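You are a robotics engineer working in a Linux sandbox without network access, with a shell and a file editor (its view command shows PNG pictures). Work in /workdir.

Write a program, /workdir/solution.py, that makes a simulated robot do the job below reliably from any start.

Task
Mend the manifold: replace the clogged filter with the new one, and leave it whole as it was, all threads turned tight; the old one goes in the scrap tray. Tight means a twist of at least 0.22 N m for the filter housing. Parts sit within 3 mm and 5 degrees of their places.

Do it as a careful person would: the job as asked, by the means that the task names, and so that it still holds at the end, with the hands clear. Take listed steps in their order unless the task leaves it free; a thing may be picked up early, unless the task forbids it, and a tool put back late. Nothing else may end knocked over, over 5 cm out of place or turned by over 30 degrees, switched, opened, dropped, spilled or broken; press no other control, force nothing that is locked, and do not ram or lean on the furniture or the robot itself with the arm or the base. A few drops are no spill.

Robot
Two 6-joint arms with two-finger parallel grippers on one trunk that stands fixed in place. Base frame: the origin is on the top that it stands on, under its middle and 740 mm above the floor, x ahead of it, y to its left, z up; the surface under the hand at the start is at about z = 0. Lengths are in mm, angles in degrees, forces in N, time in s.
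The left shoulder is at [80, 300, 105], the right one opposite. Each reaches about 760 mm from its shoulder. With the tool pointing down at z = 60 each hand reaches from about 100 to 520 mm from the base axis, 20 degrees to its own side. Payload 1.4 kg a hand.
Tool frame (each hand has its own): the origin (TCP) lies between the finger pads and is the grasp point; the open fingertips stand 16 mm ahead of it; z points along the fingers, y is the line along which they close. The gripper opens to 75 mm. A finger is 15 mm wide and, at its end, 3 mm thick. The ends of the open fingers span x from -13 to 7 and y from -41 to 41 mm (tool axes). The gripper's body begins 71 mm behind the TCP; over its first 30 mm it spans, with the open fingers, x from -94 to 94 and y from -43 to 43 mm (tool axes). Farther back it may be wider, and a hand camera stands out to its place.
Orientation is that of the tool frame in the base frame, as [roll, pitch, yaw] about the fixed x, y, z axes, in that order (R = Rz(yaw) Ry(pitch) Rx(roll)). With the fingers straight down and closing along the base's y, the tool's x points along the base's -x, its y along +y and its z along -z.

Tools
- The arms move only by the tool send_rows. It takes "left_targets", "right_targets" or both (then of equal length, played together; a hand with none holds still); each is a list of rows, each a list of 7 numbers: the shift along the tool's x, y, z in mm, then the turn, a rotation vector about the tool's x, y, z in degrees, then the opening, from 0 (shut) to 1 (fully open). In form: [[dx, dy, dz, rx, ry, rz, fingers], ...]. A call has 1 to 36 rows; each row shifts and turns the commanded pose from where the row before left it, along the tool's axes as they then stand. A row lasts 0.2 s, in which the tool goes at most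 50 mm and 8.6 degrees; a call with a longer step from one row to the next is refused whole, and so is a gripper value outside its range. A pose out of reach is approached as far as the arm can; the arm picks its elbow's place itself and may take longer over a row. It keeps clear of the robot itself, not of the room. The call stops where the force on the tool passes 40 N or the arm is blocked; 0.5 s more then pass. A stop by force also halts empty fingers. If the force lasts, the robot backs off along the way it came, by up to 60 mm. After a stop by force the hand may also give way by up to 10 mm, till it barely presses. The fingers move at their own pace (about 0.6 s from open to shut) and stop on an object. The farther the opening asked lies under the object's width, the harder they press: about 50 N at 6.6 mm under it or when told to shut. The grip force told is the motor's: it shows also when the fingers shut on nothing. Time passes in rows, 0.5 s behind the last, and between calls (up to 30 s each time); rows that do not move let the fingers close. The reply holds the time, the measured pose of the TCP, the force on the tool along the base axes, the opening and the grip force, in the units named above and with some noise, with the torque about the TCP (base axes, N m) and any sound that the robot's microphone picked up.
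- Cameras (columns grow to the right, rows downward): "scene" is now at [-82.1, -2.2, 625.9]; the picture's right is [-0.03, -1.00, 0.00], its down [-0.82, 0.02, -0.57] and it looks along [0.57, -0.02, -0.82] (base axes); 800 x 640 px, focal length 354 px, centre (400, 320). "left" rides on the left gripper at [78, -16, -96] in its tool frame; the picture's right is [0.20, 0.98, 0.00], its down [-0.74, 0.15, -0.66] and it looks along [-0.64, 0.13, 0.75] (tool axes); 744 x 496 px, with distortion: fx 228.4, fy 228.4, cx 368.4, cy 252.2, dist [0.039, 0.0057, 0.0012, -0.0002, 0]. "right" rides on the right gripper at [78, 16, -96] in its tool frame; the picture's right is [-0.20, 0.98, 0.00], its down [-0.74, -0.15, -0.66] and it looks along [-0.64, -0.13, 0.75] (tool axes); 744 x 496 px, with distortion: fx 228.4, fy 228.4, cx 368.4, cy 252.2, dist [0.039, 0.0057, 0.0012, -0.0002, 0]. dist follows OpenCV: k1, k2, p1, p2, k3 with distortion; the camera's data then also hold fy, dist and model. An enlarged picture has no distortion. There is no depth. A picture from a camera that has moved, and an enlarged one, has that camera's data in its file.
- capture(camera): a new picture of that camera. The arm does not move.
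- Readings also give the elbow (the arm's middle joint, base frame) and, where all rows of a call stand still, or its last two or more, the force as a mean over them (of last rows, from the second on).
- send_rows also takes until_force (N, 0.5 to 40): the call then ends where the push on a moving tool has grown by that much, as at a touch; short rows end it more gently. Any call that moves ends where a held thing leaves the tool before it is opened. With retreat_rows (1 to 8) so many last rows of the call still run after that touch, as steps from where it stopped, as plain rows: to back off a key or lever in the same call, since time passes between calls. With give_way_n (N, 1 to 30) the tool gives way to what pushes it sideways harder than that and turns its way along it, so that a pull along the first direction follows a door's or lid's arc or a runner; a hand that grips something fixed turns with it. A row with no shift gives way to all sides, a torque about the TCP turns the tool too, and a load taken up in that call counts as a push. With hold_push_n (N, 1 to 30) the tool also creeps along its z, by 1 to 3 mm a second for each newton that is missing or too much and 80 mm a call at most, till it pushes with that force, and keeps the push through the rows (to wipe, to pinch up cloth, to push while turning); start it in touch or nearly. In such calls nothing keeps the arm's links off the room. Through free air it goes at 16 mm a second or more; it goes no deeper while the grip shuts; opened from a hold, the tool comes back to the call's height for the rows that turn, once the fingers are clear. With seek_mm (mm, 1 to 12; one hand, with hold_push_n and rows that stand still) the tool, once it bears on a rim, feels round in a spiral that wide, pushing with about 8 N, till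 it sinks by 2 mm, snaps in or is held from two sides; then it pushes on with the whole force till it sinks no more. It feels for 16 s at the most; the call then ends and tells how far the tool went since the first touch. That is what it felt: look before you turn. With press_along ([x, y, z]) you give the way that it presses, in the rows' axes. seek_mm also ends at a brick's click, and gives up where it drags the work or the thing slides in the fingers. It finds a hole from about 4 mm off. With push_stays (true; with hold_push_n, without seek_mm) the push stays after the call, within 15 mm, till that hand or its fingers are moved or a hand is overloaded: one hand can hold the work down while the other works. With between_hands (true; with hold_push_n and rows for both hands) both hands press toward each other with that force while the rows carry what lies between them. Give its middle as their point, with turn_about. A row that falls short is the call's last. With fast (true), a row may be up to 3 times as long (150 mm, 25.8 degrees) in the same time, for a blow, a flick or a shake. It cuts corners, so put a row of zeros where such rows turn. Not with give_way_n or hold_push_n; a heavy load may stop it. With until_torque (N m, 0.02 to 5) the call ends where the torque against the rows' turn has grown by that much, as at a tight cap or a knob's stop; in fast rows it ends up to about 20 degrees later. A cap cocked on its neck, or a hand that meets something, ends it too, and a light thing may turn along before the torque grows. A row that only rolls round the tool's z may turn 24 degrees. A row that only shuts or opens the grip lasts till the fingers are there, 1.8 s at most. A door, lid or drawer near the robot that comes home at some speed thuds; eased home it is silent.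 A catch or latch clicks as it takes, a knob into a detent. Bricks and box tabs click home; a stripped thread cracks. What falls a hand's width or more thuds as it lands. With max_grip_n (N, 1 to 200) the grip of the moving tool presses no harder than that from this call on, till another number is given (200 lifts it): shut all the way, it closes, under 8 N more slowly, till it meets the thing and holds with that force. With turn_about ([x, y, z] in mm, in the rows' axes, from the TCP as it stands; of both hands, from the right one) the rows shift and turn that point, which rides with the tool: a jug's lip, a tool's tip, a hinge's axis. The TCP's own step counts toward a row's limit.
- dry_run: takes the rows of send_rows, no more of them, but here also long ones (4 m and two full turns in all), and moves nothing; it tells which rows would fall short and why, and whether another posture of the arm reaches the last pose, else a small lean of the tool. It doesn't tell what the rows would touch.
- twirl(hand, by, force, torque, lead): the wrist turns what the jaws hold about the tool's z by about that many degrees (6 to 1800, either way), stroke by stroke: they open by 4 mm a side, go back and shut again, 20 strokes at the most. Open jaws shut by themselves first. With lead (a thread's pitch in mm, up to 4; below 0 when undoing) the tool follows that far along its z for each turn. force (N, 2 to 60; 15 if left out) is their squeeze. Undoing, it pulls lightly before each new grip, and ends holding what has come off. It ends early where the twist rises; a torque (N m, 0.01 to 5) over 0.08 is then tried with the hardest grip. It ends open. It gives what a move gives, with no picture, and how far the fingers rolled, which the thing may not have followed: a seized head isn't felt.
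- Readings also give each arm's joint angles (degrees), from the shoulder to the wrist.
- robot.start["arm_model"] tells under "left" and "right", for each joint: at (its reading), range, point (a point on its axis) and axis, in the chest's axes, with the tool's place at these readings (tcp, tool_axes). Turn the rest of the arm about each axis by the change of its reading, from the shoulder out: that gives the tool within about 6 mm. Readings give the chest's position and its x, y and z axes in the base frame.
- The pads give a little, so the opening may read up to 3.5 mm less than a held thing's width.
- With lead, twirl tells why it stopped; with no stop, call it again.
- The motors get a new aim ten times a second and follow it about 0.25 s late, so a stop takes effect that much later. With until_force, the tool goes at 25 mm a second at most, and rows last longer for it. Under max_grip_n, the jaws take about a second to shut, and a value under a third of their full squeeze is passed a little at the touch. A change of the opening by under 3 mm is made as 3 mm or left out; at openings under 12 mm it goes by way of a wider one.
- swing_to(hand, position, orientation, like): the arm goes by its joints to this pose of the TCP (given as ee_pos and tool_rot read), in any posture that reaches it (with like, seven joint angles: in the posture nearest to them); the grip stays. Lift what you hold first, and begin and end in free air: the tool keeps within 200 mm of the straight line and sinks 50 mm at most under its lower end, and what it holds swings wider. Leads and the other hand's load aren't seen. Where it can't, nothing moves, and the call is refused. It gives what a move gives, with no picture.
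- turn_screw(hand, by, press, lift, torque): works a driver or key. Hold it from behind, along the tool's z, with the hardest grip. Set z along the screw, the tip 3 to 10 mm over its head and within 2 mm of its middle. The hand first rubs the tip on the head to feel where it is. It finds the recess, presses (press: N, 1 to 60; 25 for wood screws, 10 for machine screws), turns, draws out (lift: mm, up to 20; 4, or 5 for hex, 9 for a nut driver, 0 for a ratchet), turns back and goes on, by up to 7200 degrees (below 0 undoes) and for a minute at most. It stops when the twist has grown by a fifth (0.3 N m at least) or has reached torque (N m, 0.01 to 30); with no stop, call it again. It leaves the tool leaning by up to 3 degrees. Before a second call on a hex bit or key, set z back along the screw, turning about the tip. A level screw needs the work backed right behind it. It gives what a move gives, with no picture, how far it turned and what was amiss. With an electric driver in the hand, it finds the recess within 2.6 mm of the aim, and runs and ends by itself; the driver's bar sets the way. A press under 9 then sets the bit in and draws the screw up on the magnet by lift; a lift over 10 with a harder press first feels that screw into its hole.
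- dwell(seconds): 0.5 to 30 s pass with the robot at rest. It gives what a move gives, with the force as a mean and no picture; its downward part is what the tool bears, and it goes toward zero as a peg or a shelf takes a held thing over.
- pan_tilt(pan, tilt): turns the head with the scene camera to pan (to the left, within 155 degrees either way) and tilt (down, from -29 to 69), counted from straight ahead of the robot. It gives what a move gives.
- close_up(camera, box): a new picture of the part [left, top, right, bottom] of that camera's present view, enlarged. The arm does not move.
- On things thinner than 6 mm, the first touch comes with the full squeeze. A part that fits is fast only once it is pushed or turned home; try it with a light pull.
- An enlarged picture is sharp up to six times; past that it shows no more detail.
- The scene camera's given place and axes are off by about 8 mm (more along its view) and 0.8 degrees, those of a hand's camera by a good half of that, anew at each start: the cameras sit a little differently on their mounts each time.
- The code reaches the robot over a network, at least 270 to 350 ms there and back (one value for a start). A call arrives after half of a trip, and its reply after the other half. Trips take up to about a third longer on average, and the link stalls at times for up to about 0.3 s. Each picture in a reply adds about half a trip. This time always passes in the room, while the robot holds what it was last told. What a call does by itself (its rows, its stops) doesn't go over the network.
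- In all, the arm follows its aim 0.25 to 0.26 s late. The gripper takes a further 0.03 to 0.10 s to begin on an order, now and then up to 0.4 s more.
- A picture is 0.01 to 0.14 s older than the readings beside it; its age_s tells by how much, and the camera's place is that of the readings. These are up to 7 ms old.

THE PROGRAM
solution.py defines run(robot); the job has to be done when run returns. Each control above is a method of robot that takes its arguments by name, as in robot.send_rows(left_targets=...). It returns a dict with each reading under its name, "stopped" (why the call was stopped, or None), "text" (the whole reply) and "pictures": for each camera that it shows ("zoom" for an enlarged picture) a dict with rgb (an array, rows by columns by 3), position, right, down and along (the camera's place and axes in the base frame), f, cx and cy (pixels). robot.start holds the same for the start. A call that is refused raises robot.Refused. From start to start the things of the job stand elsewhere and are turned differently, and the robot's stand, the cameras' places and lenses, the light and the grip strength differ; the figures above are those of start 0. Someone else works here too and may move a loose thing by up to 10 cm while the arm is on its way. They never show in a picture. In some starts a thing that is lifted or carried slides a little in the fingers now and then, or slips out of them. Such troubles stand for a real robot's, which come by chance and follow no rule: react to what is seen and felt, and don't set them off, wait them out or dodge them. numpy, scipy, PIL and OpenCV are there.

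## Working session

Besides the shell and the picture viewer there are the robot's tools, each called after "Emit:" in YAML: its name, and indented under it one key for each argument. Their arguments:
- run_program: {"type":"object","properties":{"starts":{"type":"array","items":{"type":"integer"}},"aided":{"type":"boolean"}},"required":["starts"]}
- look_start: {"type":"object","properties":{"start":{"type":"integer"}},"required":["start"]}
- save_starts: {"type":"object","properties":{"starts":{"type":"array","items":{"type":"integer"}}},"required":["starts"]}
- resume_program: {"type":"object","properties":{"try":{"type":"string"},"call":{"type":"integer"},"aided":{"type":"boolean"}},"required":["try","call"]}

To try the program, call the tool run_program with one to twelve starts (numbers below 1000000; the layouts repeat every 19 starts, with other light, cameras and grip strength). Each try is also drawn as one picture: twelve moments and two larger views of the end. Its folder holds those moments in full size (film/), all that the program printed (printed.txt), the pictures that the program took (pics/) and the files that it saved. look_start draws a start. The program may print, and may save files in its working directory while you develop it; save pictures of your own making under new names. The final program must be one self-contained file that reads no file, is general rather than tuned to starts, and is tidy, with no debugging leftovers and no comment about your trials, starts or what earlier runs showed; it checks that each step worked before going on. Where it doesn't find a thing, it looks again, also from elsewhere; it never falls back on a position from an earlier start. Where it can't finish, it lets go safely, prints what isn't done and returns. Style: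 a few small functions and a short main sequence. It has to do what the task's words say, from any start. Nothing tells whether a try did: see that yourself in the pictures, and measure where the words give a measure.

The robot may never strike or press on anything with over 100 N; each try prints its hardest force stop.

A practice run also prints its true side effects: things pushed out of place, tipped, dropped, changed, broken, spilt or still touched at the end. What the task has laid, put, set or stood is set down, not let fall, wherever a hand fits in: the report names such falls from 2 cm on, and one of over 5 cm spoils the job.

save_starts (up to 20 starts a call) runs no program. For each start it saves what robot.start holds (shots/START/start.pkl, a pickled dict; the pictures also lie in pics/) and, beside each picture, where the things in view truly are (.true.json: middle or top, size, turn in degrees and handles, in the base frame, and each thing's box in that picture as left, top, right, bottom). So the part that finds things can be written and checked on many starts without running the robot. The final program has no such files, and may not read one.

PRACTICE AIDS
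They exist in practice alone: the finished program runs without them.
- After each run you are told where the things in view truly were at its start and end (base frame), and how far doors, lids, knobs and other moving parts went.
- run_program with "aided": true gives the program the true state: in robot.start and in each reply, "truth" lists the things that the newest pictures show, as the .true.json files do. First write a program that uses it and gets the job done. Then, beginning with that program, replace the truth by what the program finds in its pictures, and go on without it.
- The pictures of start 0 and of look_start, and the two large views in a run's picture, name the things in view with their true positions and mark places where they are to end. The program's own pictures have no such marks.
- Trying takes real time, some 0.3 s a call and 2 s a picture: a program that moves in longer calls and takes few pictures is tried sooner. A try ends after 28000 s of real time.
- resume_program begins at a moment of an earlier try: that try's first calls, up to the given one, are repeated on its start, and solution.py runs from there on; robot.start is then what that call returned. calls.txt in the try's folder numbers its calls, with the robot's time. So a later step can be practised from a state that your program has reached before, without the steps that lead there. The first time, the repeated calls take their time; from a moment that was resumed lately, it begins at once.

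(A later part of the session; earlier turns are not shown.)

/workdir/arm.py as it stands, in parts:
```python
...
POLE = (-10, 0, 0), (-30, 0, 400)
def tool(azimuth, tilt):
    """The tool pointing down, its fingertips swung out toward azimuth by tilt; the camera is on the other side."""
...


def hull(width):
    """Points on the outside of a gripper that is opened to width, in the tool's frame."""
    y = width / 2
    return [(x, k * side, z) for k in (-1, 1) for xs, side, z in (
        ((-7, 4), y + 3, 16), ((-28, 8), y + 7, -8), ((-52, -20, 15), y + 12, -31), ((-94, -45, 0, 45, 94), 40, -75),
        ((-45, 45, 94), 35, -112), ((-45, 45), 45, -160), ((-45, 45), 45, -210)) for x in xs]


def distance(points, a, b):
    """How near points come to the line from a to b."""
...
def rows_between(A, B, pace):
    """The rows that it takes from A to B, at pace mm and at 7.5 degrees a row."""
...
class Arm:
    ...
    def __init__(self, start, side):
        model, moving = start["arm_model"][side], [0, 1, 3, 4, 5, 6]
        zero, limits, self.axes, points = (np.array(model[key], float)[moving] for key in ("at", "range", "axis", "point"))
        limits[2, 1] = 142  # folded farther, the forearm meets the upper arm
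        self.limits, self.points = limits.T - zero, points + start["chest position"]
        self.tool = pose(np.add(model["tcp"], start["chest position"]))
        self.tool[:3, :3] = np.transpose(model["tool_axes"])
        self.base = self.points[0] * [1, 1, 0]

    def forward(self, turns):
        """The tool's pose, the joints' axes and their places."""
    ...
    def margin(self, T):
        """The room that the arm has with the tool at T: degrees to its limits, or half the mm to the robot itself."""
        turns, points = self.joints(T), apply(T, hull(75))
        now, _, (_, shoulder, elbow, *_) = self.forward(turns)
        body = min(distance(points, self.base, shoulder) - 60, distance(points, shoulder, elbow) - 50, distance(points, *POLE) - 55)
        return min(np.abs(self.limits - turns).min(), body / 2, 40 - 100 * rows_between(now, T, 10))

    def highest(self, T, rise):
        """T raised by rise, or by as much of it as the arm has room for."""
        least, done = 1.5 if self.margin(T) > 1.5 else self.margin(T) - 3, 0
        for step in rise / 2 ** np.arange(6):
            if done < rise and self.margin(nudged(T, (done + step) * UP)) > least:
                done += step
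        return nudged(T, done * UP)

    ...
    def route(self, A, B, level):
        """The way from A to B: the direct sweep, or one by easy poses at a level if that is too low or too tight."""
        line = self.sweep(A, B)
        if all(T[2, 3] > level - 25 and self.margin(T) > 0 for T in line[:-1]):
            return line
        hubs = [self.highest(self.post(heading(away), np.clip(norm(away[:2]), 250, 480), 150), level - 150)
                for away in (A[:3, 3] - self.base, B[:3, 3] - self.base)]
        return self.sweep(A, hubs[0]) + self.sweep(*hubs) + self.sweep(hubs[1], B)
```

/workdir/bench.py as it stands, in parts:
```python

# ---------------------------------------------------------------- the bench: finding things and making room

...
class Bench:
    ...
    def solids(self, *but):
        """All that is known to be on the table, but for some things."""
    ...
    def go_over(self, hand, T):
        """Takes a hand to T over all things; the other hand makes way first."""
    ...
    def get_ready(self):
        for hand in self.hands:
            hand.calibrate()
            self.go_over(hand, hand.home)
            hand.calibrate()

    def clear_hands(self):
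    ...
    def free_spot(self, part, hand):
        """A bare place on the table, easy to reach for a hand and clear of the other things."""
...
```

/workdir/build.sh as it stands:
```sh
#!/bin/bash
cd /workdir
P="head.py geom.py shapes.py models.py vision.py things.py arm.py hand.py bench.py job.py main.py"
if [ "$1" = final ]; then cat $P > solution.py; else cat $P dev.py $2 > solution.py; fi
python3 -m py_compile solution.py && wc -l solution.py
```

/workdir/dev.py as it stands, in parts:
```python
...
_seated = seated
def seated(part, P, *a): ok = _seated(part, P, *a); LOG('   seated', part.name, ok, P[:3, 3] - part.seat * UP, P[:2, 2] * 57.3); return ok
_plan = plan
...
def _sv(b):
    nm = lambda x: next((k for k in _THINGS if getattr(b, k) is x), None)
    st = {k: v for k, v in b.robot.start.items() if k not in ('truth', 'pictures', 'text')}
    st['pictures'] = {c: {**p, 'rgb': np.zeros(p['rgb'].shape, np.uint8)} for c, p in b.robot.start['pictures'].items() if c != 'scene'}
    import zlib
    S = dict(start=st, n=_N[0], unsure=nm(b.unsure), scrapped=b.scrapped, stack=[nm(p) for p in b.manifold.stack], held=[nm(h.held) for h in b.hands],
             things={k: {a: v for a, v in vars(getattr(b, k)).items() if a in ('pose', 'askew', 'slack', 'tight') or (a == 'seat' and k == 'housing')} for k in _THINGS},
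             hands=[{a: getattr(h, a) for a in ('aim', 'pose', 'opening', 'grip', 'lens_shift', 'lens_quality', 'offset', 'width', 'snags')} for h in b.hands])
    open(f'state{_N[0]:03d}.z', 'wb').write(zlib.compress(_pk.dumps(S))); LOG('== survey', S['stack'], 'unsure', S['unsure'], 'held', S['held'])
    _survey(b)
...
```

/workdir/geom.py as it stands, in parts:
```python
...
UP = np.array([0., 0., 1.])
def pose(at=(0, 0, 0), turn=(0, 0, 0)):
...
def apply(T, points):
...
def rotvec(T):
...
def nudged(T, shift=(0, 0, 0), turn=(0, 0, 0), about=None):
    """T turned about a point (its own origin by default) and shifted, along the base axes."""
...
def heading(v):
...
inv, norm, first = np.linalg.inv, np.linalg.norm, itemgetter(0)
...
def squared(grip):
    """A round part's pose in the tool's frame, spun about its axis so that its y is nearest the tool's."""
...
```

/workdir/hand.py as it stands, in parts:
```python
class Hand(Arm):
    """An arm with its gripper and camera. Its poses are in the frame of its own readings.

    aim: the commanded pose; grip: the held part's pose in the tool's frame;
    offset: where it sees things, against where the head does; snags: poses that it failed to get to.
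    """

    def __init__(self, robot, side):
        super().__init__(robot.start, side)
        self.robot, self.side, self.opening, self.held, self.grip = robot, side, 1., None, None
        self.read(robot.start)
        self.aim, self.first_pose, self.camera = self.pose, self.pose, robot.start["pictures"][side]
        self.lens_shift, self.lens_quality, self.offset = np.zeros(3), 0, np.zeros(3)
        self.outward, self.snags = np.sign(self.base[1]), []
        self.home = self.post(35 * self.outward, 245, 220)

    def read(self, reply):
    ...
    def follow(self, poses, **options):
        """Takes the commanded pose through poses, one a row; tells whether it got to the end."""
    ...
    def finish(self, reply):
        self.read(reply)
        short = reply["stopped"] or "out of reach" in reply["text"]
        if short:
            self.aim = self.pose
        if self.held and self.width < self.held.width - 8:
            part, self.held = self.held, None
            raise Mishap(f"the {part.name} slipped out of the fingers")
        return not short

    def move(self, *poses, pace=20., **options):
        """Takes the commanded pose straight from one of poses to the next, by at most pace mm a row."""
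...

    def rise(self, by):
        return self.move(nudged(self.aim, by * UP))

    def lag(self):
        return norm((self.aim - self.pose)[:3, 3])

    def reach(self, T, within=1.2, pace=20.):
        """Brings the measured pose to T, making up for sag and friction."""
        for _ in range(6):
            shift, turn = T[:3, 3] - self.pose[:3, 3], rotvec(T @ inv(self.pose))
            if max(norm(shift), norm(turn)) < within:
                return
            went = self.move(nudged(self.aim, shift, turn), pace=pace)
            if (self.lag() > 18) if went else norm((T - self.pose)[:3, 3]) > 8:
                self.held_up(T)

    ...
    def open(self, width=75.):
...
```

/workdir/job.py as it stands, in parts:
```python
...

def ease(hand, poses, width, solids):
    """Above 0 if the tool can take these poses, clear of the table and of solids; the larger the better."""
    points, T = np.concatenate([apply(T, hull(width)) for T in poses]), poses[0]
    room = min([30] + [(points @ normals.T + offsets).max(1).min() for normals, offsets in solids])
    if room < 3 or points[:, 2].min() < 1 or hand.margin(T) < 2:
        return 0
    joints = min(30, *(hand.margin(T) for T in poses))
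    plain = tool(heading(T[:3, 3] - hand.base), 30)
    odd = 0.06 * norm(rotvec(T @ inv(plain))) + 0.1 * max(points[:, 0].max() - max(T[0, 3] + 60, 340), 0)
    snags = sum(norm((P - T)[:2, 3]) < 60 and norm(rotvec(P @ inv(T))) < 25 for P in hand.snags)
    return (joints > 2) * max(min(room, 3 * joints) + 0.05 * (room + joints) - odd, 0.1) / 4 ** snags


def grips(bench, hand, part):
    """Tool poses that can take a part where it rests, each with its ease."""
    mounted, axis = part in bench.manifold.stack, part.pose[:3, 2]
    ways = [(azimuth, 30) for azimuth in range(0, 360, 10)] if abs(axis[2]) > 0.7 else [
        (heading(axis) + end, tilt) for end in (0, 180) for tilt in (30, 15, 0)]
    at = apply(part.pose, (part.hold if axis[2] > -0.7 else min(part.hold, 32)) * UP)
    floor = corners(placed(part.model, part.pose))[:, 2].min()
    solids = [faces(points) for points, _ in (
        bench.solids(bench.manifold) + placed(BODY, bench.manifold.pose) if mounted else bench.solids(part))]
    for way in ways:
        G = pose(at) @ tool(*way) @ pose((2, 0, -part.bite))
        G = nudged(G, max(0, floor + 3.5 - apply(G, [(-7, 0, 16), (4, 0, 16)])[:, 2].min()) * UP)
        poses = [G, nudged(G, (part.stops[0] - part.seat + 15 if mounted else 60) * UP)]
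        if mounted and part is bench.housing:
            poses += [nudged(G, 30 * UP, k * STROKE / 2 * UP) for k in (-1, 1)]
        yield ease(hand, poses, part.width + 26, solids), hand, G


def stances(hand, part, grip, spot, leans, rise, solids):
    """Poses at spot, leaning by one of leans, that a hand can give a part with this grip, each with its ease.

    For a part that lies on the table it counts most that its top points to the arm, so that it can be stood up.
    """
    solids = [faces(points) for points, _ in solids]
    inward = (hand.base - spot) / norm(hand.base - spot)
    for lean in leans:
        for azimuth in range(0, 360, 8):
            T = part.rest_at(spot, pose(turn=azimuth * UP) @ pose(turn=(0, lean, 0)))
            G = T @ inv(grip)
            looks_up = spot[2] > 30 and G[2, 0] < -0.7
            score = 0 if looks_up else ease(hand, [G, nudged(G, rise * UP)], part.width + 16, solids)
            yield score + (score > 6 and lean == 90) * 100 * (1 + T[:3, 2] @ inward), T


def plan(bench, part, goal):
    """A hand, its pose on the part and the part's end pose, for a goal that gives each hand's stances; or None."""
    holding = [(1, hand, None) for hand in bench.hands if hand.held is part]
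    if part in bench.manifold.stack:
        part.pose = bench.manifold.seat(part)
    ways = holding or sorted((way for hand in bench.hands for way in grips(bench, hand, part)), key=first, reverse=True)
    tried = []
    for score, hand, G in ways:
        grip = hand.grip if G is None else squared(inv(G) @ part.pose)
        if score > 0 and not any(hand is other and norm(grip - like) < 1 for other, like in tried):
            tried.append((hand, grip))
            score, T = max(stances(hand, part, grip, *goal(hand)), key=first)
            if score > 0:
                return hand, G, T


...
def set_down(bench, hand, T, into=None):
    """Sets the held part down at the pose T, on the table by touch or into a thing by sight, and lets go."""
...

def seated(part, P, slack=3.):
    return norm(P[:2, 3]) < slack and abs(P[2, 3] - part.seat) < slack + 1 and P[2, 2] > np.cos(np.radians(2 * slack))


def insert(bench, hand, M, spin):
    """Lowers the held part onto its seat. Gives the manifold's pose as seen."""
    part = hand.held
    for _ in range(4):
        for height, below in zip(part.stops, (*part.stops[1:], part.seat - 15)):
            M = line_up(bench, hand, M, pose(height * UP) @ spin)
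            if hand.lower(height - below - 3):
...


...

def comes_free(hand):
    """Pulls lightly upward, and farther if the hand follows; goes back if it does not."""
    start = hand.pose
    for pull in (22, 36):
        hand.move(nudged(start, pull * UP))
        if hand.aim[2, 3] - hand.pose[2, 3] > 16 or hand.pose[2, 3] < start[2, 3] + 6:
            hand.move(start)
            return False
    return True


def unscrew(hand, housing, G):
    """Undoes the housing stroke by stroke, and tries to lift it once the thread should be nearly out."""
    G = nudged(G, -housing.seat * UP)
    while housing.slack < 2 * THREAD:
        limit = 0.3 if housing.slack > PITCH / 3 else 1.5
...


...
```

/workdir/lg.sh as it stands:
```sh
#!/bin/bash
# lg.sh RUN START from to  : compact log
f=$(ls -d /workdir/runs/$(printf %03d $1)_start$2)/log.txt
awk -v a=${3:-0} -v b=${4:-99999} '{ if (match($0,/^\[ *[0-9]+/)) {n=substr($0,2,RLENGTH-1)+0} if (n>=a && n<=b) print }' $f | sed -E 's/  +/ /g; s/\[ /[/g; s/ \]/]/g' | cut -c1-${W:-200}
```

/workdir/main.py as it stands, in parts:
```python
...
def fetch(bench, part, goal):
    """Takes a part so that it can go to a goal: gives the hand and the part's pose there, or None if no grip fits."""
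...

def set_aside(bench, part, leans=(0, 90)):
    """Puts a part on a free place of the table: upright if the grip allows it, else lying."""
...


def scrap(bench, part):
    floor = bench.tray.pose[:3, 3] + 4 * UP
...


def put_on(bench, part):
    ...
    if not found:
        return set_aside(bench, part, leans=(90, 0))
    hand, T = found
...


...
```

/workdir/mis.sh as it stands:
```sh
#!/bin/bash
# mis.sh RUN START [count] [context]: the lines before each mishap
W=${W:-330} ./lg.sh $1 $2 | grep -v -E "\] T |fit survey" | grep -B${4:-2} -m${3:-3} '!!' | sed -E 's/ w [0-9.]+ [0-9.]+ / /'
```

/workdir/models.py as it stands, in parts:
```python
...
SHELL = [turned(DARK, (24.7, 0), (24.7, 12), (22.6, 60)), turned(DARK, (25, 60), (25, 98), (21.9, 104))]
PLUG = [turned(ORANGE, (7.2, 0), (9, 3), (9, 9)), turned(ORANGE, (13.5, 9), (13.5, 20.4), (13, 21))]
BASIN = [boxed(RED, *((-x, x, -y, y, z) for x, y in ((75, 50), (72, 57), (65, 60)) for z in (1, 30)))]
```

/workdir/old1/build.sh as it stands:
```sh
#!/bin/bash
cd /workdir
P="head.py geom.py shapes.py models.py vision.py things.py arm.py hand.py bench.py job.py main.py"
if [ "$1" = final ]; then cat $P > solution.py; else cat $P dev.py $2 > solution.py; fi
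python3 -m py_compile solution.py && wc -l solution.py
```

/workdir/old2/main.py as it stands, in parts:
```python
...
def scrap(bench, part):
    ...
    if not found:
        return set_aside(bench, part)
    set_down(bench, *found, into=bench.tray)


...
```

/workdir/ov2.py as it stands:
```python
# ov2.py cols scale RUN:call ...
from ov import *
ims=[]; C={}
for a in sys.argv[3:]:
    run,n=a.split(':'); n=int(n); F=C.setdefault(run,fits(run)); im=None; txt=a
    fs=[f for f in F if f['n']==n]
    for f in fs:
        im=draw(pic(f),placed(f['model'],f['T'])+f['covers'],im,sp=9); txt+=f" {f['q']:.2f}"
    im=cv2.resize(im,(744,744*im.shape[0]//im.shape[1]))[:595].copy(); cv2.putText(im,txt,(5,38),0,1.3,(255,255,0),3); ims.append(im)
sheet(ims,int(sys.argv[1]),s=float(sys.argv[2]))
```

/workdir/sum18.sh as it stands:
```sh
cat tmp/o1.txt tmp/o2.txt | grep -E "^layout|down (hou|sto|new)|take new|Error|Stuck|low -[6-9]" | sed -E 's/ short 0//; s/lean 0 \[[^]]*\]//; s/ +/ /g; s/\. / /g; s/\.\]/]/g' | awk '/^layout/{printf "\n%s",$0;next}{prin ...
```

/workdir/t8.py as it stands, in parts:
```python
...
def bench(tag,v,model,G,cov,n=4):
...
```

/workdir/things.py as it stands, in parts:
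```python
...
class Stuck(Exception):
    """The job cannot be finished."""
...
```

```bash
cd /workdir && cat > sub.py <<'E'
def sub(f,a,b):
    s=open(f).read(); assert s.count(a)==1,(f,s.count(a),a); open(f,'w').write(s.replace(a,b))
def between(f,a,b,new):
    s=open(f).read(); i=s.index(a); j=s.index(b,i); open(f,'w').write(s[:i]+new+s[j:])
E
python3 - <<'E'
from sub import *
sub('arm.py','''    return [(x, k * side, z) for k in (-1, 1) for xs, side, z in (''','''    return [(x, k * side, z) for xs, side, z in (''')
sub('arm.py','''((-45, 45), 45, -210)) for x in xs]''','''((-45, 45), 45, -210)) for x in xs for k in (-1, 1)]''')
sub('arm.py','''"""Points on the outside of a gripper that is opened to width, in the tool's frame."""''','''"""Points on the outside of a gripper that is opened to width, in the tool's frame; the first four are its tips."""''')
sub('arm.py','limits[2, 1] = 142  # folded farther, the forearm meets the upper arm','limits[2] = 20, 142  # the elbow is neither stretched out nor folded onto the upper arm')
sub('arm.py','''        self.base = self.points[0] * [1, 1, 0]
''','''        self.base = self.points[0] * [1, 1, 0]
        self.other_arm = (self.base + np.array([(0, 0, 0), (50, 0, 370)])) * [1, -1, 1]
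''')
between('arm.py','        body = min(','    def highest','''        links = ((self.base, shoulder, 60), (shoulder, elbow, 50), (*POLE, 55), (*self.other_arm, 90))
        body = min(distance(points, a, b) - thick for a, b, thick in links)
        return min(np.abs(self.limits - turns).min(), body / 2, 40 - 100 * rows_between(now, T, 10))

''')
sub('arm.py','least, done = 1.5 if self.margin(T) > 1.5 else self.margin(T) - 3, 0','least, done = min(5, self.margin(T) - 1), 0')
sub('arm.py','self.margin(T) > 0 for T in line[:-1]','self.margin(T) > 2 for T in line[:-1]')
# hand
sub('hand.py','''    offset: where it sees things, against where the head does; snags: poses that it failed to get to.
''','''    offset: where it sees things, against where the head does; snags: poses that it failed to get to;
    overreached: how many rows fell short since the commanded pose was last known for sure.
''')
sub('hand.py','self.outward, self.snags = np.sign(self.base[1]), []','self.outward, self.snags, self.overreached = np.sign(self.base[1]), [], 0')
sub('hand.py','''        short = reply["stopped"] or "out of reach" in reply["text"]
''','''        self.overreached += "out of reach" in reply["text"]
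        short = reply["stopped"] or "out of reach" in reply["text"]
''')
sub('hand.py','''    def rise(self, by):''','''    def swing_home(self):
        angles = Rotation.from_matrix(self.home[:3, :3]).as_euler("xyz", degrees=True)
        reply = self.robot.swing_to(hand=self.side, position=self.home[:3, 3].tolist(), orientation=angles.tolist(),
                                    like=list(self.robot.start["arm_model"][self.side]["at"]))
        self.aim, self.overreached = self.home, 0
        self.finish(reply)

    def rise(self, by):''')
sub('hand.py','''    def lag(self):
        return norm((self.aim - self.pose)[:3, 3])

''','')
sub('hand.py','''            if (self.lag() > 18) if went else norm((T - self.pose)[:3, 3]) > 8:''','''            if norm(((self.aim if went else T) - self.pose)[:3, 3]) > (32 if went else 8):''')
sub('bench.py','''            self.go_over(hand, hand.home)

    def look''','''            if hand.overreached < 4:
                self.go_over(hand, hand.home)
            if hand.overreached:
                hand.swing_home()

    def look''')
# job
between('job.py','def ease','def grips','''def ease(hand, poses, width, solids):
    """Above 0 if the tool can take these poses, clear of the table and of solids; the larger the better."""
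    points, T = np.concatenate([apply(T, hull(width)) for T in poses]), poses[0]
    room = min([30, 3 * points[4:, 2].min()] + [(points @ normals.T + offsets).max(1).min() for normals, offsets in solids])
    if room < 3 or points[:4, 2].min() < -5 or hand.margin(T) < 4:
        return 0
    joints, away = min(30, *(hand.margin(T) for T in poses)), T[:3, 3] - hand.base
    odd = 0.06 * norm(rotvec(T @ inv(tool(heading(away), 30)))) + 0.04 * max(norm(away[:2]) - 400, 0)
    odd += 0.1 * max(points[:, 0].max() - max(T[0, 3] + 60, 340), 0)
    snags = sum(norm((P - T)[:2, 3]) < 60 and norm(rotvec(P @ inv(T))) < 25 for P in hand.snags)
    return (joints > 4) * max(min(room, 3 * joints) + 0.05 * (room + joints) - odd, 0.1) / 4 ** snags


''')
sub('job.py','for tilt in (30, 15, 0)]','for tilt in (38, 30, 15, 0)]')
sub('job.py','''            looks_up = spot[2] > 30 and G[2, 0] < -0.7
            score = 0 if looks_up else ease(hand, [G, nudged(G, rise * UP)], part.width + 16, solids)
            yield score + (score > 6 and lean == 90) * 100 * (1 + T[:3, 2] @ inward), T
''','''            sees_seat = -0.7 < G[2, 0] < (0 if part.length > part.width else 1)
            score = (spot[2] < 30 or sees_seat) and ease(hand, [G, nudged(G, rise * UP)], part.width + 16, solids)
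            yield score + (score > 6 and abs(lean) == 90) * 100 * (1 + T[:3, 2] @ inward), T
''')
between('job.py','    tried = []\n','# ------','''    tried, plans = [], []
    for score, hand, G in ways:
        grip = hand.grip if G is None else squared(inv(G) @ part.pose)
        if score > 0 and not any(hand is other and norm((grip - like)[:3, :3]) < 0.1 for other, like in tried):
            tried.append((hand, grip))
            plans += [(score * there, hand, G, T) for there, T in stances(hand, part, grip, *goal(hand)) if there > 0]
    return max(plans, key=first)[1:] if plans else None


''')
between('job.py','def seated','def insert','''def seated(part, P, slack=3.):
    """Whether the pose P on the manifold is within slack mm of a part's seat, for all that a picture can tell."""
    return norm(P[:2, 3]) < 7 and -6 < P[2, 3] - part.seat < slack and P[2, 2] > np.cos(np.radians(2 * slack))


''')
between('job.py','def comes_free','def unscrew','''def comes_free(hand):
    """Pulls lightly upward; goes back if the hand does not follow."""
    start = hand.pose
    for pull in (22, 32, 42):
        hand.move(nudged(start, pull * UP))
        risen = hand.pose[2, 3] - start[2, 3]
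        if risen > 14 and hand.push > -15:
            return True
        if hand.push < (-10 if risen < 5 else -15):
            break
    hand.move(start)
    return False


''')
between('main.py','def set_aside','def scrap','''def set_aside(bench, part):
    """Puts a part on a free place of the table: upright if the grip allows it, else lying or leaning."""
    for lean in (0, 90, 65, 115, 25):
        found = fetch(bench, part, lambda hand: (bench.free_spot(part, hand), {lean, -lean}, 50, bench.solids(part)))
        if found:
            return set_down(bench, *found)
    raise Stuck(f"the {part.name} cannot be taken from where it is")


''')
sub('main.py','return set_aside(bench, part, leans=(90, 0))','return set_aside(bench, part)')
sub('models.py','(13.5, 9), (13.5, 20.4), (13, 21)','(13.3, 9), (13.3, 20.4), (12.8, 21)')
sub('dev.py',"'width', 'snags')","'width', 'snags', 'overreached')")
E
(python3 t18.py 0 1 2 3 4 5 6 7 8 9 > tmp/o1.txt 2>&1 & python3 t18.py 10 11 12 13 14 15 16 17 18 > tmp/o2.txt 2>&1; wait); bash sum18.sh; grep -h -A22 "layout 8 " tmp/o1.txt | cut -c1-150;  grep -h time tmp/o?.txt | tr -d '\n'
```

```text
layout 0 [260 -93] | housing [172 36] az0 m24 | H 6 low -64 | stopper [316 44] az75 m30 | H 5 low -62 | take new r [ 283 -228 68] az-58 m11 | H 6 low -60 | H 7 low -72
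layout 1 [285 37] | housing [172 -76] az1 m29 | stopper [340 180] az24 m8 | H 5 low -81 | take new r [ 286 -190 68] az44 m10
layout 2 [337 93] | housing [212 0] az-1 m20 | stopper [340 -44] az-2 m23 | H 6 low -76 | take new r [ 287 -262 68] az-60 m11
layout 3 [326 -27] | housing [184 8] az4 m20 | H 6 low -60 | stopper [208 -80] az78 m18 | H 5 low -70 | take new r [ 332 -240 68] az18 m10
layout 4 [270 34] | housing [ 340 -128] az0 m19 | stopper [ 204 -104] az6 m31 | H 5 low -84 | take new r [ 233 -288 68] az-74 m6 | H 6 low -77
layout 5 [154 -64] | housing [340 -84] az2 m24 | stopper [ 340 -172] az-33 m10 | H 5 low -67 | take new r [ 291 -302 68] az60 m11
layout 6 [315 9] | housing [ 204 -100] az-2 m38 | stopper [232 92] az-27 m28 | H 5 low -65 | take new r [ 295 -260 68] az60 m12
layout 7 [187 30] | housing [308 -24] az-19 m32 | stopper [332 60] az-39 m24 | H 5 low -84 | take new r [ 266 -151 68] az44 m11
layout 8 [188 -11] | housing [ 332 -112] az-3 m19 | stopper [336 24] az-3 m25 | H 5 low -62 | take new r [ 444 -248 20] az-12 t0 m24 | H 5 low -95 | new [283 114 14] lean 90 [229 111 20] az-244 t0 m7 | H 7 low -70 | take new r [222 110 19] az-64 t38 m20 | new [248 112] az-70 t52 m21 | take new l [244 112 59] az46 m11
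layout 9 [256 39] | housing [168 -72] az2 m28 | stopper [ 340 -440] az27 m10 | H 5 low -73 | take new r [ 388 -230 68] az-2 m20
layout 10 [315 23] | housing [216 -96] az-4 m40 | stopper [212 96] az-5 m34 | H 5 low -70 | take new r [ 337 -255 68] az-19 m11
layout 11 [243 -4] | housing [ 172 -152] az-4 m12 | stopper [ 340 -140] az10 m10 | take new r [ 309 -311 68] az-48 m11
layout 12 [244 -9] | housing [324 120] az2 m17 | stopper [ 340 -128] az0 m11 | H 6 low -70 | take new r [ 431 -218 59] az-3 m29
layout 13 [327 -41] | housing [240 84] az-1 m40 | stopper [180 8] az3 m11 | H 5 low -70 | take new r [ 358 -259 68] az2 m13
layout 14 [249 37] | housing [ 340 -440] az3 m16 | stopper [340 -60] az-1 m20 | H 5 low -86 | take new r [ 320 -244 68] az-32 m10
layout 15 [194 -83] | housing [300 52] az-2 m22 | stopper [192 68] az-55 m11 | take new r [ 309 -325 68] az-44 m10
layout 16 [273 22] | housing [ 340 -124] az-0 m19 | stopper [ 172 -104] az-6 m33 | H 5 low -81 | take new r [ 390 -218 20] az-6 t15 m30 | new [ 334 -474 13] lean 90 [ 343 -422 20] az103 t15 m14 | take new r [ 344 -415 19] az-78 m24 | new [ 340 -440] az72 t60 m24 | take new r [ 336 -438 59] az-3 m13
layout 17 [277 -17] | housing [168 80] az-2 m27 | stopper [168 4] az2 m10 | H 5 low -76 | take new r [ 342 -198 68] az0 m13
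layout 18 [211 31] | housing [332 -88] az-14 m23 | stopper [ 340 -432] az-31 m10 | H 6 low -81 | take new r [ 247 -215 68] az-74 m11 | H 7 low -63
layout 8 [188. -11.]
   take housing r [188 -13 129.] az14 t30 m29 short 0
   down housing [ 332. -112.    0.] lean 0 [ 331 -113  71.] az-3 t30 m19
   take stopper l [186 -5 156.] az-2 t30 m37 short 0
   down stopper [336.  24.   0.] lean 0 [332 29 29.] az-3 t30 m25
   take old filter l [187 -7 125.] az-2 t30 m31 short 0
      travel l hub=True margin 5 low -62 level 215 rows 27
   down old filter [385. 253.  16.] lean 60 [367 207 49.] az85 t30 m28
      travel r hub=True margin 5 low -55 level 159 rows 17
   take new filter r [ 444 -248  20.] az-12 t0 m24 short 0
      travel r hub=True margin 5 low -95 level 200 rows 38
   down new filter [283. 114.  14.] lean 90 [229 111 20.] az-244 t0 m7
      travel r hub=True margin 7 low -70 level 176 rows 45
   take new filter r [222 110 19.] az-64 t38 m20 short 0
      travel r hub=True margin 5 low -36 level 217 rows 32
   down new filter [248. 112.   0.] lean 0 [243 112 61.] az-70 t52 m21
   take new filter l [244 112 59.] az46 t30 m11 short 0
   on   new filter [186 -7 125.] az4 t30 m31
   take stopper l [332 29 29.] az-5 t30 m25 short 0
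   on   stopper [185 -5 156.] az4 t30 m37
   take housing r [ 330 -113  71.] az-5 t30 m19 short 0
   on   housing [187 -13 129.] az-2 t30 m28
   tighten r [188 -13 129.] az14 t30 m29 31
   time 9   time 9   time 9   time 9   time 9   time 8   time 9   time 9   time 13   time 8   time 9   time 9   time 9   time 9   time 8   time 9   time 13   time 8   time 9
```

```bash
cd /workdir && python3 - <<'E'
from sub import *
sub('job.py','* 100 * (1 + T[:3, 2] @ inward), T','* 80 * min(1 + T[:3, 2] @ inward, 1.2), T')
E
python3 t18.py 8 16 | grep -E "new|layout" | cut -c1-150; ./build.sh dev
```

```text
layout 8 [188. -11.]
   take new filter r [ 443 -248  20.] az-12 t15 m35 short 0
   down new filter [282. 105.  14.] lean 90 [231 116 20.] az100 t15 m16
   take new filter r [223 117 19.] az-81 t38 m7 short 0
   down new filter [248. 112.   0.] lean 0 [243 112 61.] az-70 t52 m21
   take new filter l [244 112 59.] az46 t30 m11 short 0
   on   new filter [186 -7 125.] az4 t30 m31
layout 16 [273.  22.]
   take new filter r [ 389 -218  19.] az-6 t30 m13 short 0
   down new filter [ 329. -473.   14.] lean 90 [ 345 -424  19.] az96 t30 m12
   take new filter r [ 348 -416  19.] az-86 t30 m23 short 0
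   down new filter [ 340. -440.    0.] lean 0 [ 336 -444  60.] az72 t60 m24
   take new filter r [ 336 -438  59.] az-3 t30 m13 short 0
   on   new filter [271 18 125.] az-1 t30 m32
1193 solution.py
```

Emit:
run_program:
  starts: [0,7,8,14,17,4]
  aided: true

```text
start 0: the program ran to its end; ended at 715 s after 471 calls; force stops 0; side effects: none; picture: runs/027_start0/film.png
truly, at the start (base frame, mm): sprayer manifold middle [260.0, -93.0, 61.0], turned -114.0 degrees; new filter middle [286.0, -231.0, 44.0], turned -134.0 degrees; filter housing middle [260.0, -93.0, 104.0], turned -114.0 degrees; scrap tray inside top [282.0, 189.0, 4.0], turned -62.0 degrees; sprayer leaflet middle [503.0, -183.0, 133.0], turned -88.0 degrees; sprayer parts board middle [262.0, -326.0, 12.0], turned -80.0 degrees; scrap tray middle [282.0, 189.0, 15.0], turned -62.0 degrees
truly, at the end (base frame, mm): sprayer manifold middle [260.0, -93.0, 61.0], turned -114.0 degrees; new filter middle [260.0, -94.0, 101.0], turned -152.0 degrees; filter stopper middle [260.0, -95.0, 138.0], turned -106.0 degrees; filter housing middle [140.0, 109.0, 25.0], turned 162.0 degrees; clogged filter middle [279.0, 200.0, 17.0], turned 150.0 degrees; scrap tray inside top [282.0, 194.0, 4.0], turned -61.0 degrees; sprayer parts board middle [262.0, -326.0, 12.0], turned -80.0 degrees; laser level middle [320.0, -920.0, 95.0], turned 90.0 degrees; laser level switch middle [320.0, -920.0, 147.0], turned to -10.0 degrees (shut -10.0, open 10.0); scrap tray middle [282.0, 194.0, 15.0], turned -61.0 degrees
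truly, parts that move: laser level switch turns from -10 (shut) to 10 (open) degrees: -10 at the start, -10 to -10 on the way, -10 at the end
Looking again: the housing slipped out of the fingers.
  return _methods._mean(a, axis=axis, dtype=dtype,
  ret = um.true_divide(
Looking again: the housing is not where it was.
Looking again: the housing is not where it was.
Looking again: the housing is not where it was.
EXC RuntimeError('dev abort') at call [471, 714.5]

start 7: the program ran to its end; ended at 812 s after 512 calls; force stops 0; side effects: none; picture: runs/027_start7/film.png
truly, at the start (base frame, mm): sprayer manifold middle [187.0, 30.0, 61.0], turned -106.0 degrees; new filter middle [267.0, -147.0, 44.0], turned -99.0 degrees; filter housing middle [187.0, 30.0, 104.0], turned -106.0 degrees; scrap tray inside top [243.0, 359.0, 4.0], turned -95.0 degrees; scrap tray middle [243.0, 359.0, 15.0], turned -95.0 degrees; sprayer parts board middle [255.0, -215.0, 12.0], turned -72.0 degrees; sprayer leaflet middle [517.0, 56.0, 133.0], turned -96.0 degrees
truly, at the end (base frame, mm): sprayer manifold middle [184.0, 33.0, 61.0], turned -103.0 degrees; filter housing middle [184.0, 33.0, 104.0], turned -38.0 degrees; clogged filter middle [239.0, 349.0, 17.0], turned 21.0 degrees; scrap tray inside top [243.0, 359.0, 4.0], turned -95.0 degrees; scrap tray middle [243.0, 359.0, 15.0], turned -95.0 degrees; sprayer parts board middle [255.0, -215.0, 12.0], turned -72.0 degrees; laser level switch middle [320.0, -770.0, 147.0], turned to -10.0 degrees (shut -10.0, open 10.0); laser level middle [320.0, -770.0, 95.0], turned 90.0 degrees
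truly, parts that move: laser level switch turns from -10 (shut) to 10 (open) degrees: -10 at the start, -10 to -10 on the way, -10 at the end; pendulum lock turns from -10 (shut) to 10 (open) degrees: -10 at the start, -10 to -10 on the way, -10 at the end
The manifold is mended.

start 8: the program ran to its end; ended at 489 s after 280 calls; force stops 0; side effects: none; picture: runs/027_start8/film.png
truly, at the start (base frame, mm): sprayer manifold middle [188.0, -11.0, 61.0], turned -114.0 degrees; new filter middle [425.0, -247.0, 13.0], turned -94.0 degrees; filter housing middle [188.0, -11.0, 104.0], turned -114.0 degrees; scrap tray inside top [374.0, 225.0, 4.0], turned -68.0 degrees; scrap tray middle [374.0, 225.0, 15.0], turned -68.0 degrees; sprayer parts board middle [279.0, -285.0, 12.0], turned -93.0 degrees; sprayer leaflet middle [587.0, 4.0, 133.0], turned -93.0 degrees
truly, at the end (base frame, mm): sprayer manifold middle [191.0, -15.0, 61.0], turned -111.0 degrees; new filter middle [181.0, 140.0, 13.0], turned 87.0 degrees; filter stopper middle [336.0, 29.0, 11.0], turned -81.0 degrees; filter housing middle [319.0, -93.0, 52.0], turned -174.0 degrees; clogged filter middle [378.0, 225.0, 17.0], turned 159.0 degrees; scrap tray inside top [373.0, 225.0, 4.0], turned -69.0 degrees; scrap tray middle [373.0, 225.0, 15.0], turned -69.0 degrees; sprayer leaflet middle [587.0, 4.0, 133.0], turned -93.0 degrees; sprayer parts board middle [279.0, -285.0, 12.0], turned -93.0 degrees
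Looking again: the right hand was held up.
Looking again: the right hand was held up.
Looking again: the right hand was held up.
EXC RuntimeError('dev abort') at call [280, 488.8]

start 14: the program ran to its end; ended at 810 s after 494 calls; force stops 0; side effects: none; picture: runs/027_start14/film.png
truly, at the start (base frame, mm): sprayer manifold middle [249.0, 37.0, 61.0], turned -116.0 degrees; new filter middle [324.0, -245.0, 44.0], turned -170.0 degrees; filter housing middle [249.0, 37.0, 104.0], turned -116.0 degrees; scrap tray inside top [233.0, 244.0, 4.0], turned -89.0 degrees; scrap tray middle [233.0, 244.0, 15.0], turned -89.0 degrees; sprayer parts board middle [249.0, -192.0, 12.0], turned -101.0 degrees; sprayer leaflet middle [501.0, -16.0, 133.0], turned -89.0 degrees
truly, at the end (base frame, mm): sprayer manifold middle [249.0, 38.0, 61.0], turned -116.0 degrees; filter housing middle [249.0, 38.0, 104.0], turned -151.0 degrees; clogged filter middle [235.0, 253.0, 17.0], turned 148.0 degrees; scrap tray inside top [233.0, 244.0, 4.0], turned -89.0 degrees; scrap tray middle [233.0, 244.0, 15.0], turned -89.0 degrees; sprayer parts board middle [249.0, -192.0, 12.0], turned -101.0 degrees; laser level switch middle [320.0, -820.0, 147.0], turned to -10.0 degrees (shut -10.0, open 10.0); laser level middle [320.0, -820.0, 95.0], turned 90.0 degrees
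truly, parts that move: laser level switch turns from -10 (shut) to 10 (open) degrees: -10 at the start, -10 to -10 on the way, -10 at the end; pendulum lock turns from -10 (shut) to 10 (open) degrees: -10 at the start, -10 to -10 on the way, -10 at the end
The manifold is mended.

start 17: the program ran to its end; ended at 809 s after 505 calls; force stops 0; side effects: none; picture: runs/027_start17/film.png
truly, at the start (base frame, mm): sprayer manifold middle [277.0, -17.0, 61.0], turned -101.0 degrees; new filter middle [346.0, -197.0, 44.0], turned 78.0 degrees; filter housing middle [277.0, -17.0, 104.0], turned -101.0 degrees; scrap tray inside top [221.0, 211.0, 4.0], turned -114.0 degrees; sprayer parts board middle [250.0, -243.0, 12.0], turned -88.0 degrees; sprayer leaflet middle [505.0, 123.0, 133.0], turned -83.0 degrees; scrap tray middle [221.0, 211.0, 15.0], turned -114.0 degrees
truly, at the end (base frame, mm): sprayer manifold middle [277.0, -17.0, 61.0], turned -101.0 degrees; filter housing middle [277.0, -17.0, 104.0], turned -140.0 degrees; clogged filter middle [219.0, 196.0, 17.0], turned -19.0 degrees; scrap tray inside top [221.0, 211.0, 4.0], turned -114.0 degrees; sprayer parts board middle [250.0, -243.0, 12.0], turned -88.0 degrees; scrap tray middle [221.0, 211.0, 15.0], turned -114.0 degrees; laser level switch middle [320.0, -820.0, 147.0], turned to -10.0 degrees (shut -10.0, open 10.0); laser level middle [320.0, -820.0, 95.0], turned 90.0 degrees; sprayer leaflet middle [505.0, 123.0, 133.0], turned -83.0 degrees
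truly, parts that move: pendulum lock turns from -10 (shut) to 10 (open) degrees: -10 at the start, -10 to -10 on the way, -10 at the end; laser level switch turns from -10 (shut) to 10 (open) degrees: -10 at the start, -10 to -10 on the way, -10 at the end
The manifold is mended.

start 4: the program ran to its end; ended at 807 s after 502 calls; force stops 0; side effects: none; picture: runs/027_start4/film.png
truly, at the start (base frame, mm): sprayer manifold middle [270.0, 34.0, 61.0], turned -94.0 degrees; new filter middle [234.0, -292.0, 44.0], turned 39.0 degrees; filter housing middle [270.0, 34.0, 104.0], turned -94.0 degrees; scrap tray inside top [254.0, 243.0, 4.0], turned -102.0 degrees; sprayer parts board middle [267.0, -320.0, 12.0], turned -74.0 degrees; scrap tray middle [254.0, 243.0, 15.0], turned -102.0 degrees; sprayer leaflet middle [477.0, 36.0, 133.0], turned -91.0 degrees
truly, at the end (base frame, mm): sprayer manifold middle [270.0, 34.0, 61.0], turned -94.0 degrees; filter housing middle [270.0, 34.0, 104.0], turned -47.0 degrees; clogged filter middle [252.0, 232.0, 17.0], turned 1.0 degrees; scrap tray inside top [254.0, 244.0, 4.0], turned -102.0 degrees; sprayer parts board middle [267.0, -320.0, 12.0], turned -74.0 degrees; scrap tray middle [254.0, 244.0, 15.0], turned -102.0 degrees; laser level switch middle [270.0, -870.0, 147.0], turned to -10.0 degrees (shut -10.0, open 10.0); laser level middle [270.0, -870.0, 95.0], turned 90.0 degrees
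truly, parts that move: pendulum lock turns from -10 (shut) to 10 (open) degrees: -10 at the start, -10 to -10 on the way, -10 at the end; laser level switch turns from -10 (shut) to 10 (open) degrees: -10 at the start, -10 to -10 on the way, -10 at the end
The manifold is mended.
```

```bash
cd /workdir; cp solution.py data/sol027.py; W=260 ./mis.sh 27 0 2 7; echo; W=360 ./mis.sh 27 8 2 4
```

```text
[338 532.5] take/close_in/reach r [158.1 17.3 81.5] e [-0.1 0.3 1.1] [0.2 -0. 0.2] F [0.4 -0.2 -0.2] M [1 1 1] 
[339 533.5] take/close_in/reach r [158.8 18. 82.] e [-0.2 -0.6 1.7] [0.2 0.1 0.2] F [0.7 -0.8 -0.1] M [3 -4 -1] 
[340 535.3] put_on/take/shut_on r [158.6 18.1 82.] e [-0.4 -0.5 1.7] [0.2 0.2 0.2] F [-0.1 0.2 1.3] M [-5 -7 -1] 
[341 536.8] put_on/take/reach r [157. 13.2 101.8] e [-2.2 -6.1 -12.9] [-2. 1.1 0.4] F [0.1 0.2 -2.9] M [4 -1 2] 
[342 538.0] put_on/take/reach r [159.4 18.4 115.4] e [-1.7 -6.5 -13.8] [-2.5 1. 0.2] F [-1.7 -1.8 -3.9] M [7 4 -1] 
[343 538.0] fit take/see_held/see sto/hou q=0.77 d=5 [160. 22.5 96.2] moved [0.8 0.5 0.2] axis [2.2 -3.2 57.2]
[344 540.4] put_on/go_over/travel r [161.8 23.9 221.7] e [0.7 -1. -33.5] [0.5 -0.2 0.1] F [0.3 -0.5 -0.1] M [4 -3 3] ['stopped in row 5 (right hand): the held thing left the tool; the commanded pose is now the measured one']
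[344 540.4] !! Looking again: the housing slipped out of the fingers.
--
[413 618.5] plan housing 0.2s None
[413 618.5] plan housing 0.8s ('right', '[549.4 -138.3 51.1] z[28.1 5.5 -49.6] x[-48.7 -9.5 -28.6] m40', '[340.1 34.6 24.8] z[3.8 -4.2 -57.] x[-38.2 42.4 -5.7] m21')
[414 633.9] close_in/go_over/travel r [530.3 -132.6 226.3] e [-0.8 -3.7 29.2] [0.9 -4.4 -0.1] F [-6.3 -2.3 2.3] M [-14 5 -4] 
[415 635.4] close_in/go_over/travel r [532.9 -131.5 172.4] e [1.8 -2.6 29.4] [0.4 -3.6 -0.2] F [2.3 0.8 7.2] M [-9 -9 4] 
[416 636.8] take/close_in/open r [532.7 -123.1 167.7] e [1.6 5.8 24.7] [1.1 -3.5 0.7] F [-1.3 1. 3.3] M [-5 -4 -2] 
[417 636.8] fit take/close_in/see sto/hou q=0.21 d=35 [516.6 -174.5 61.7] moved [1.8 -42.5 8.4] axis [51. 6.1 25.4]
[417 636.8] fit take/close_in/see sto/hou q=0.22 d=45 [525.2 -176.4 54.9] moved [10.4 -44.4 1.7] axis [50.3 4.5 27.1]
[417 636.8] !! Looking again: the housing is not where it was.

[245 417.6] take/close_in/open r [148.1 153.3 88.6] e [0.6 -2.1 2.2] [0.3 0.4 -0.1] F [1.2 -3.7 -0.6] M [2 3 -1] 
[246 417.6] fit take/close_in/see filter q=0.94 d=35 [168.4 159.7 20.4] moved [-4.6 6.1 -4.5] axis [-57.2 3.5 1.]
[247 419.6] take/close_in/reach r [148.1 153.4 88.7] e [6.1 -9.5 34.3] [-0.9 -0.1 -0.9] F [0.5 -2.7 -0.1] M [2 -1 0] ['right hand out of reach, approached as far as the arm can: row 1 (row 1: the arm would meet the other arm; short by 16.0 mm and 1.0 degrees)']
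[248 420.7] close_in/reach/held_up r [148. 153.5 88.7] e [-0.1 0.1 0.] [0. 0. 0.] F [-0.4 -2.3 -0.3] M [4 -4 2] 
[248 420.7] !! Looking again: the right hand was held up.
--
[261 451.7] take/close_in/open r [148.2 155.3 91.8] e [0.7 -0.2 5.4] [0.4 0.6 0.1] F [0.3 0.4 0.9] M [-3 4 0] 
[262 451.7] fit take/close_in/see filter q=0.95 d=35 [168.1 160.4 20.4] moved [-4.9 6.8 -4.5] axis [-57.2 3.5 1.]
[263 453.8] take/close_in/reach r [148.1 155.2 91.6] e [6.2 -6.9 40.6] [1. 0.2 -0.3] F [0.3 0.1 1.] M [-4 4 4] ['right hand out of reach, approached as far as the arm can: row 1 (row 1: the arm would meet the other arm; short by 18.0 mm and 0.0 degrees)']
[264 454.8] close_in/reach/held_up r [148.1 155.2 91.5] e [0. 0. -0.1] [0. -0. 0.] F [0.7 0.7 0.5] M [-3 3 3] 
[264 454.8] !! Looking again: the right hand was held up.
```

View /workdir/runs/027_start0/film.png

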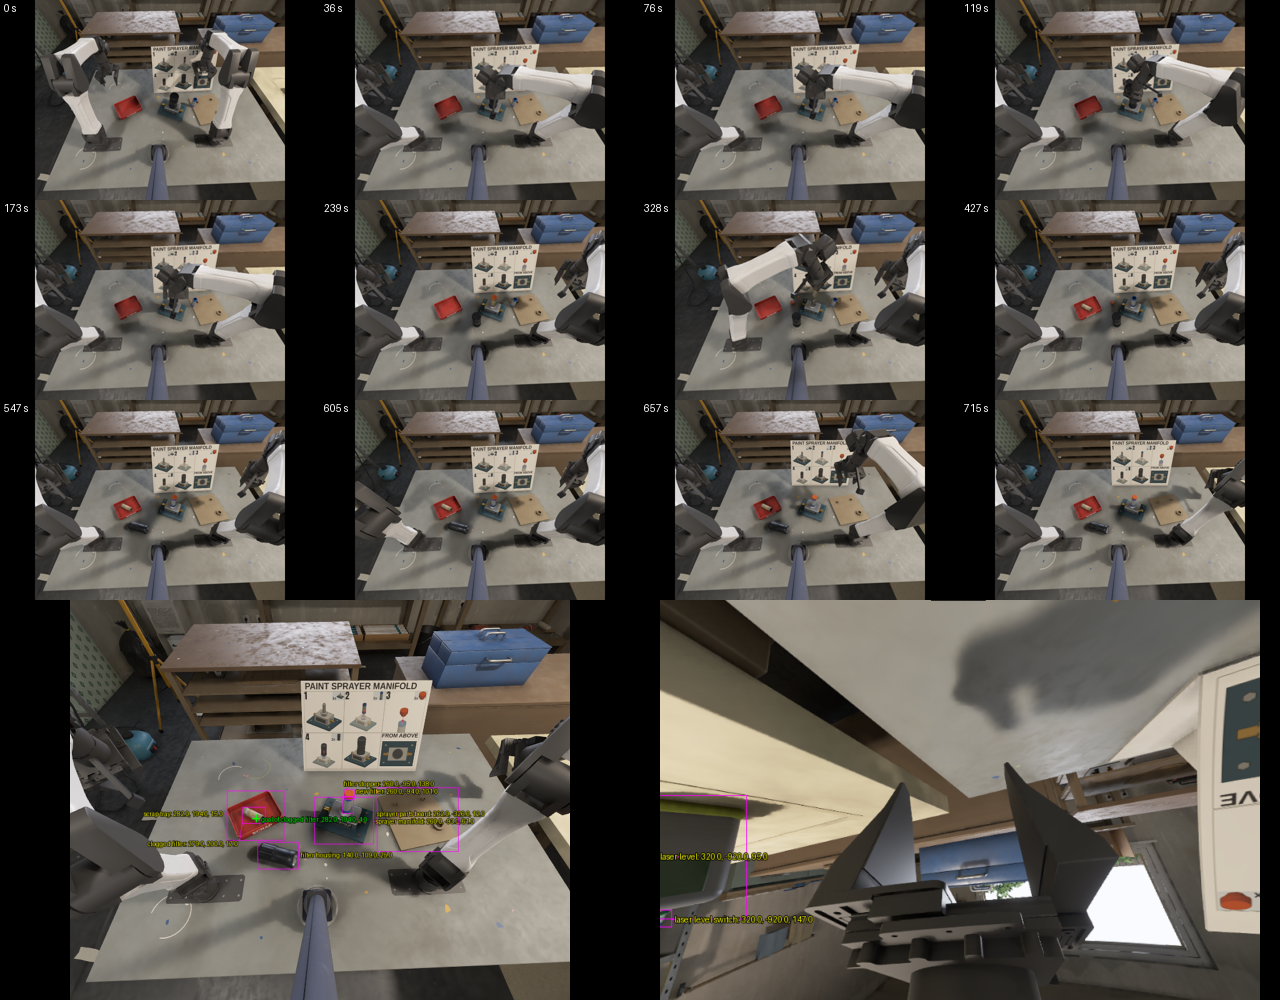

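```bash
cd /workdir && W=150 ./lg.sh 27 0 345 413 | grep -E "fit" | awk '{print $1,$5,$6,$8,$9,$10}' | head -50 | tr '\n' '|'; python3 ov2.py 3 0.6 27_0:351 27_0:352 27_0:353
```

```text
[348 mani q=0.68 [276.3 -92. 123.4]|[348 sto/hou q=0.22 [267.5 -77.8 111.7]|[349 sto/hou q=0.11 [211.5 -20.9 78.7]|[350 sto/hou q=0.21 [383.1 -617.5 23.4]|[351 sto/hou q=0.24 [144.7 136.1 28.8]|[352 sto/hou q=0.30 [267.8 554.6 36.9]|[353 sto/hou q=0.27 [359.1 523.8 30.7]|[354 sto/hou q=0.22 [-4.2 519.9 31.4]|[355 sto/hou q=0.18 [31.2 -39. 38.5]|[358 sto/hou q=0.10 [219.4 -10.1 78.4]|[359 sto/hou q=0.22 [382.3 -608.3 32.8]|[360 sto/hou q=0.34 [241.8 515.7 36.4]|[361 sto/hou q=0.21 [148.8 138.6 19.2]|[362 sto/hou q=0.29 [383.8 439.2 70.6]|[363 sto/hou q=0.23 [29.8 535.2 13.2]|[364 sto/hou q=0.16 [33.3 -38.5 43.]|[366 sto/hou q=0.00 [182.1 8.9 52.]|[367 sto/hou q=0.44 [313.3 544.3 8.5]|[368 sto/hou q=0.35 [549.4 498. 36.6]|[369 sto/hou q=0.30 [645.5 532.3 32.2]|[370 sto/hou q=0.31 [614.7 620.5 35.7]|[371 sto/hou q=0.28 [397.2 506.6 40.1]|[372 sto/hou q=0.28 [482.6 648.2 29.7]|[375 sto/hou q=0.16 [205.5 -15.4 61.9]|[376 sto/hou q=0.44 [600.6 162.5 -11.2]|[377 sto/hou q=0.22 [382.1 -608.9 31.7]|[378 sto/hou q=0.26 [262. 516.9 35.2]|[379 sto/hou q=0.17 [281.4 282.3 33.2]|[380 sto/hou q=0.18 [30.6 -38.9 45.]|[381 sto/hou q=0.25 [357.8 521. 34.4]|[383 sto/hou q=0.11 [219.9 32.3 59.1]|[384 sto/hou q=0.31 [569. -31.8 12.8]|[385 sto/hou q=0.27 [355.8 -236.4 29.]|[386 sto/hou q=0.29 [30.7 -556.3 13.4]|[387 sto/hou q=0.31 [55.8 -460.3 48.7]|[388 sto/hou q=0.24 [456.8 -456.2 24.7]|[389 sto/hou q=0.38 [306. -140. 20.9]|[392 sto/hou q=0.16 [206.7 -15.7 61.1]|[393 sto/hou q=0.29 [354.9 518.1 37.9]|[394 sto/hou q=0.20 [382.5 -609.1 27.8]|[395 sto/hou q=0.22 [121.3 148. 42.3]|[396 sto/hou q=0.17 [32.7 -38.4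 43.5]|[397 sto/hou q=0.22 [70.8 525.5 25.4]|[398 sto/hou q=0.24 [62.9 -633.8 42.7]|[400 sto/hou q=0.00 [182.1 8.9 52.]|[404 sto/hou q=0.14 [215. -20.3 74.6]|[405 sto/hou q=0.22 [147.9 140.3 20.]|[406 sto/hou q=0.30 [434.9 -458.9 32.9]|[407 sto/hou q=0.30 [270.2 552.9 34.7]|[408 sto/hou q=0.26 [357.8 521.3 34.]|
```

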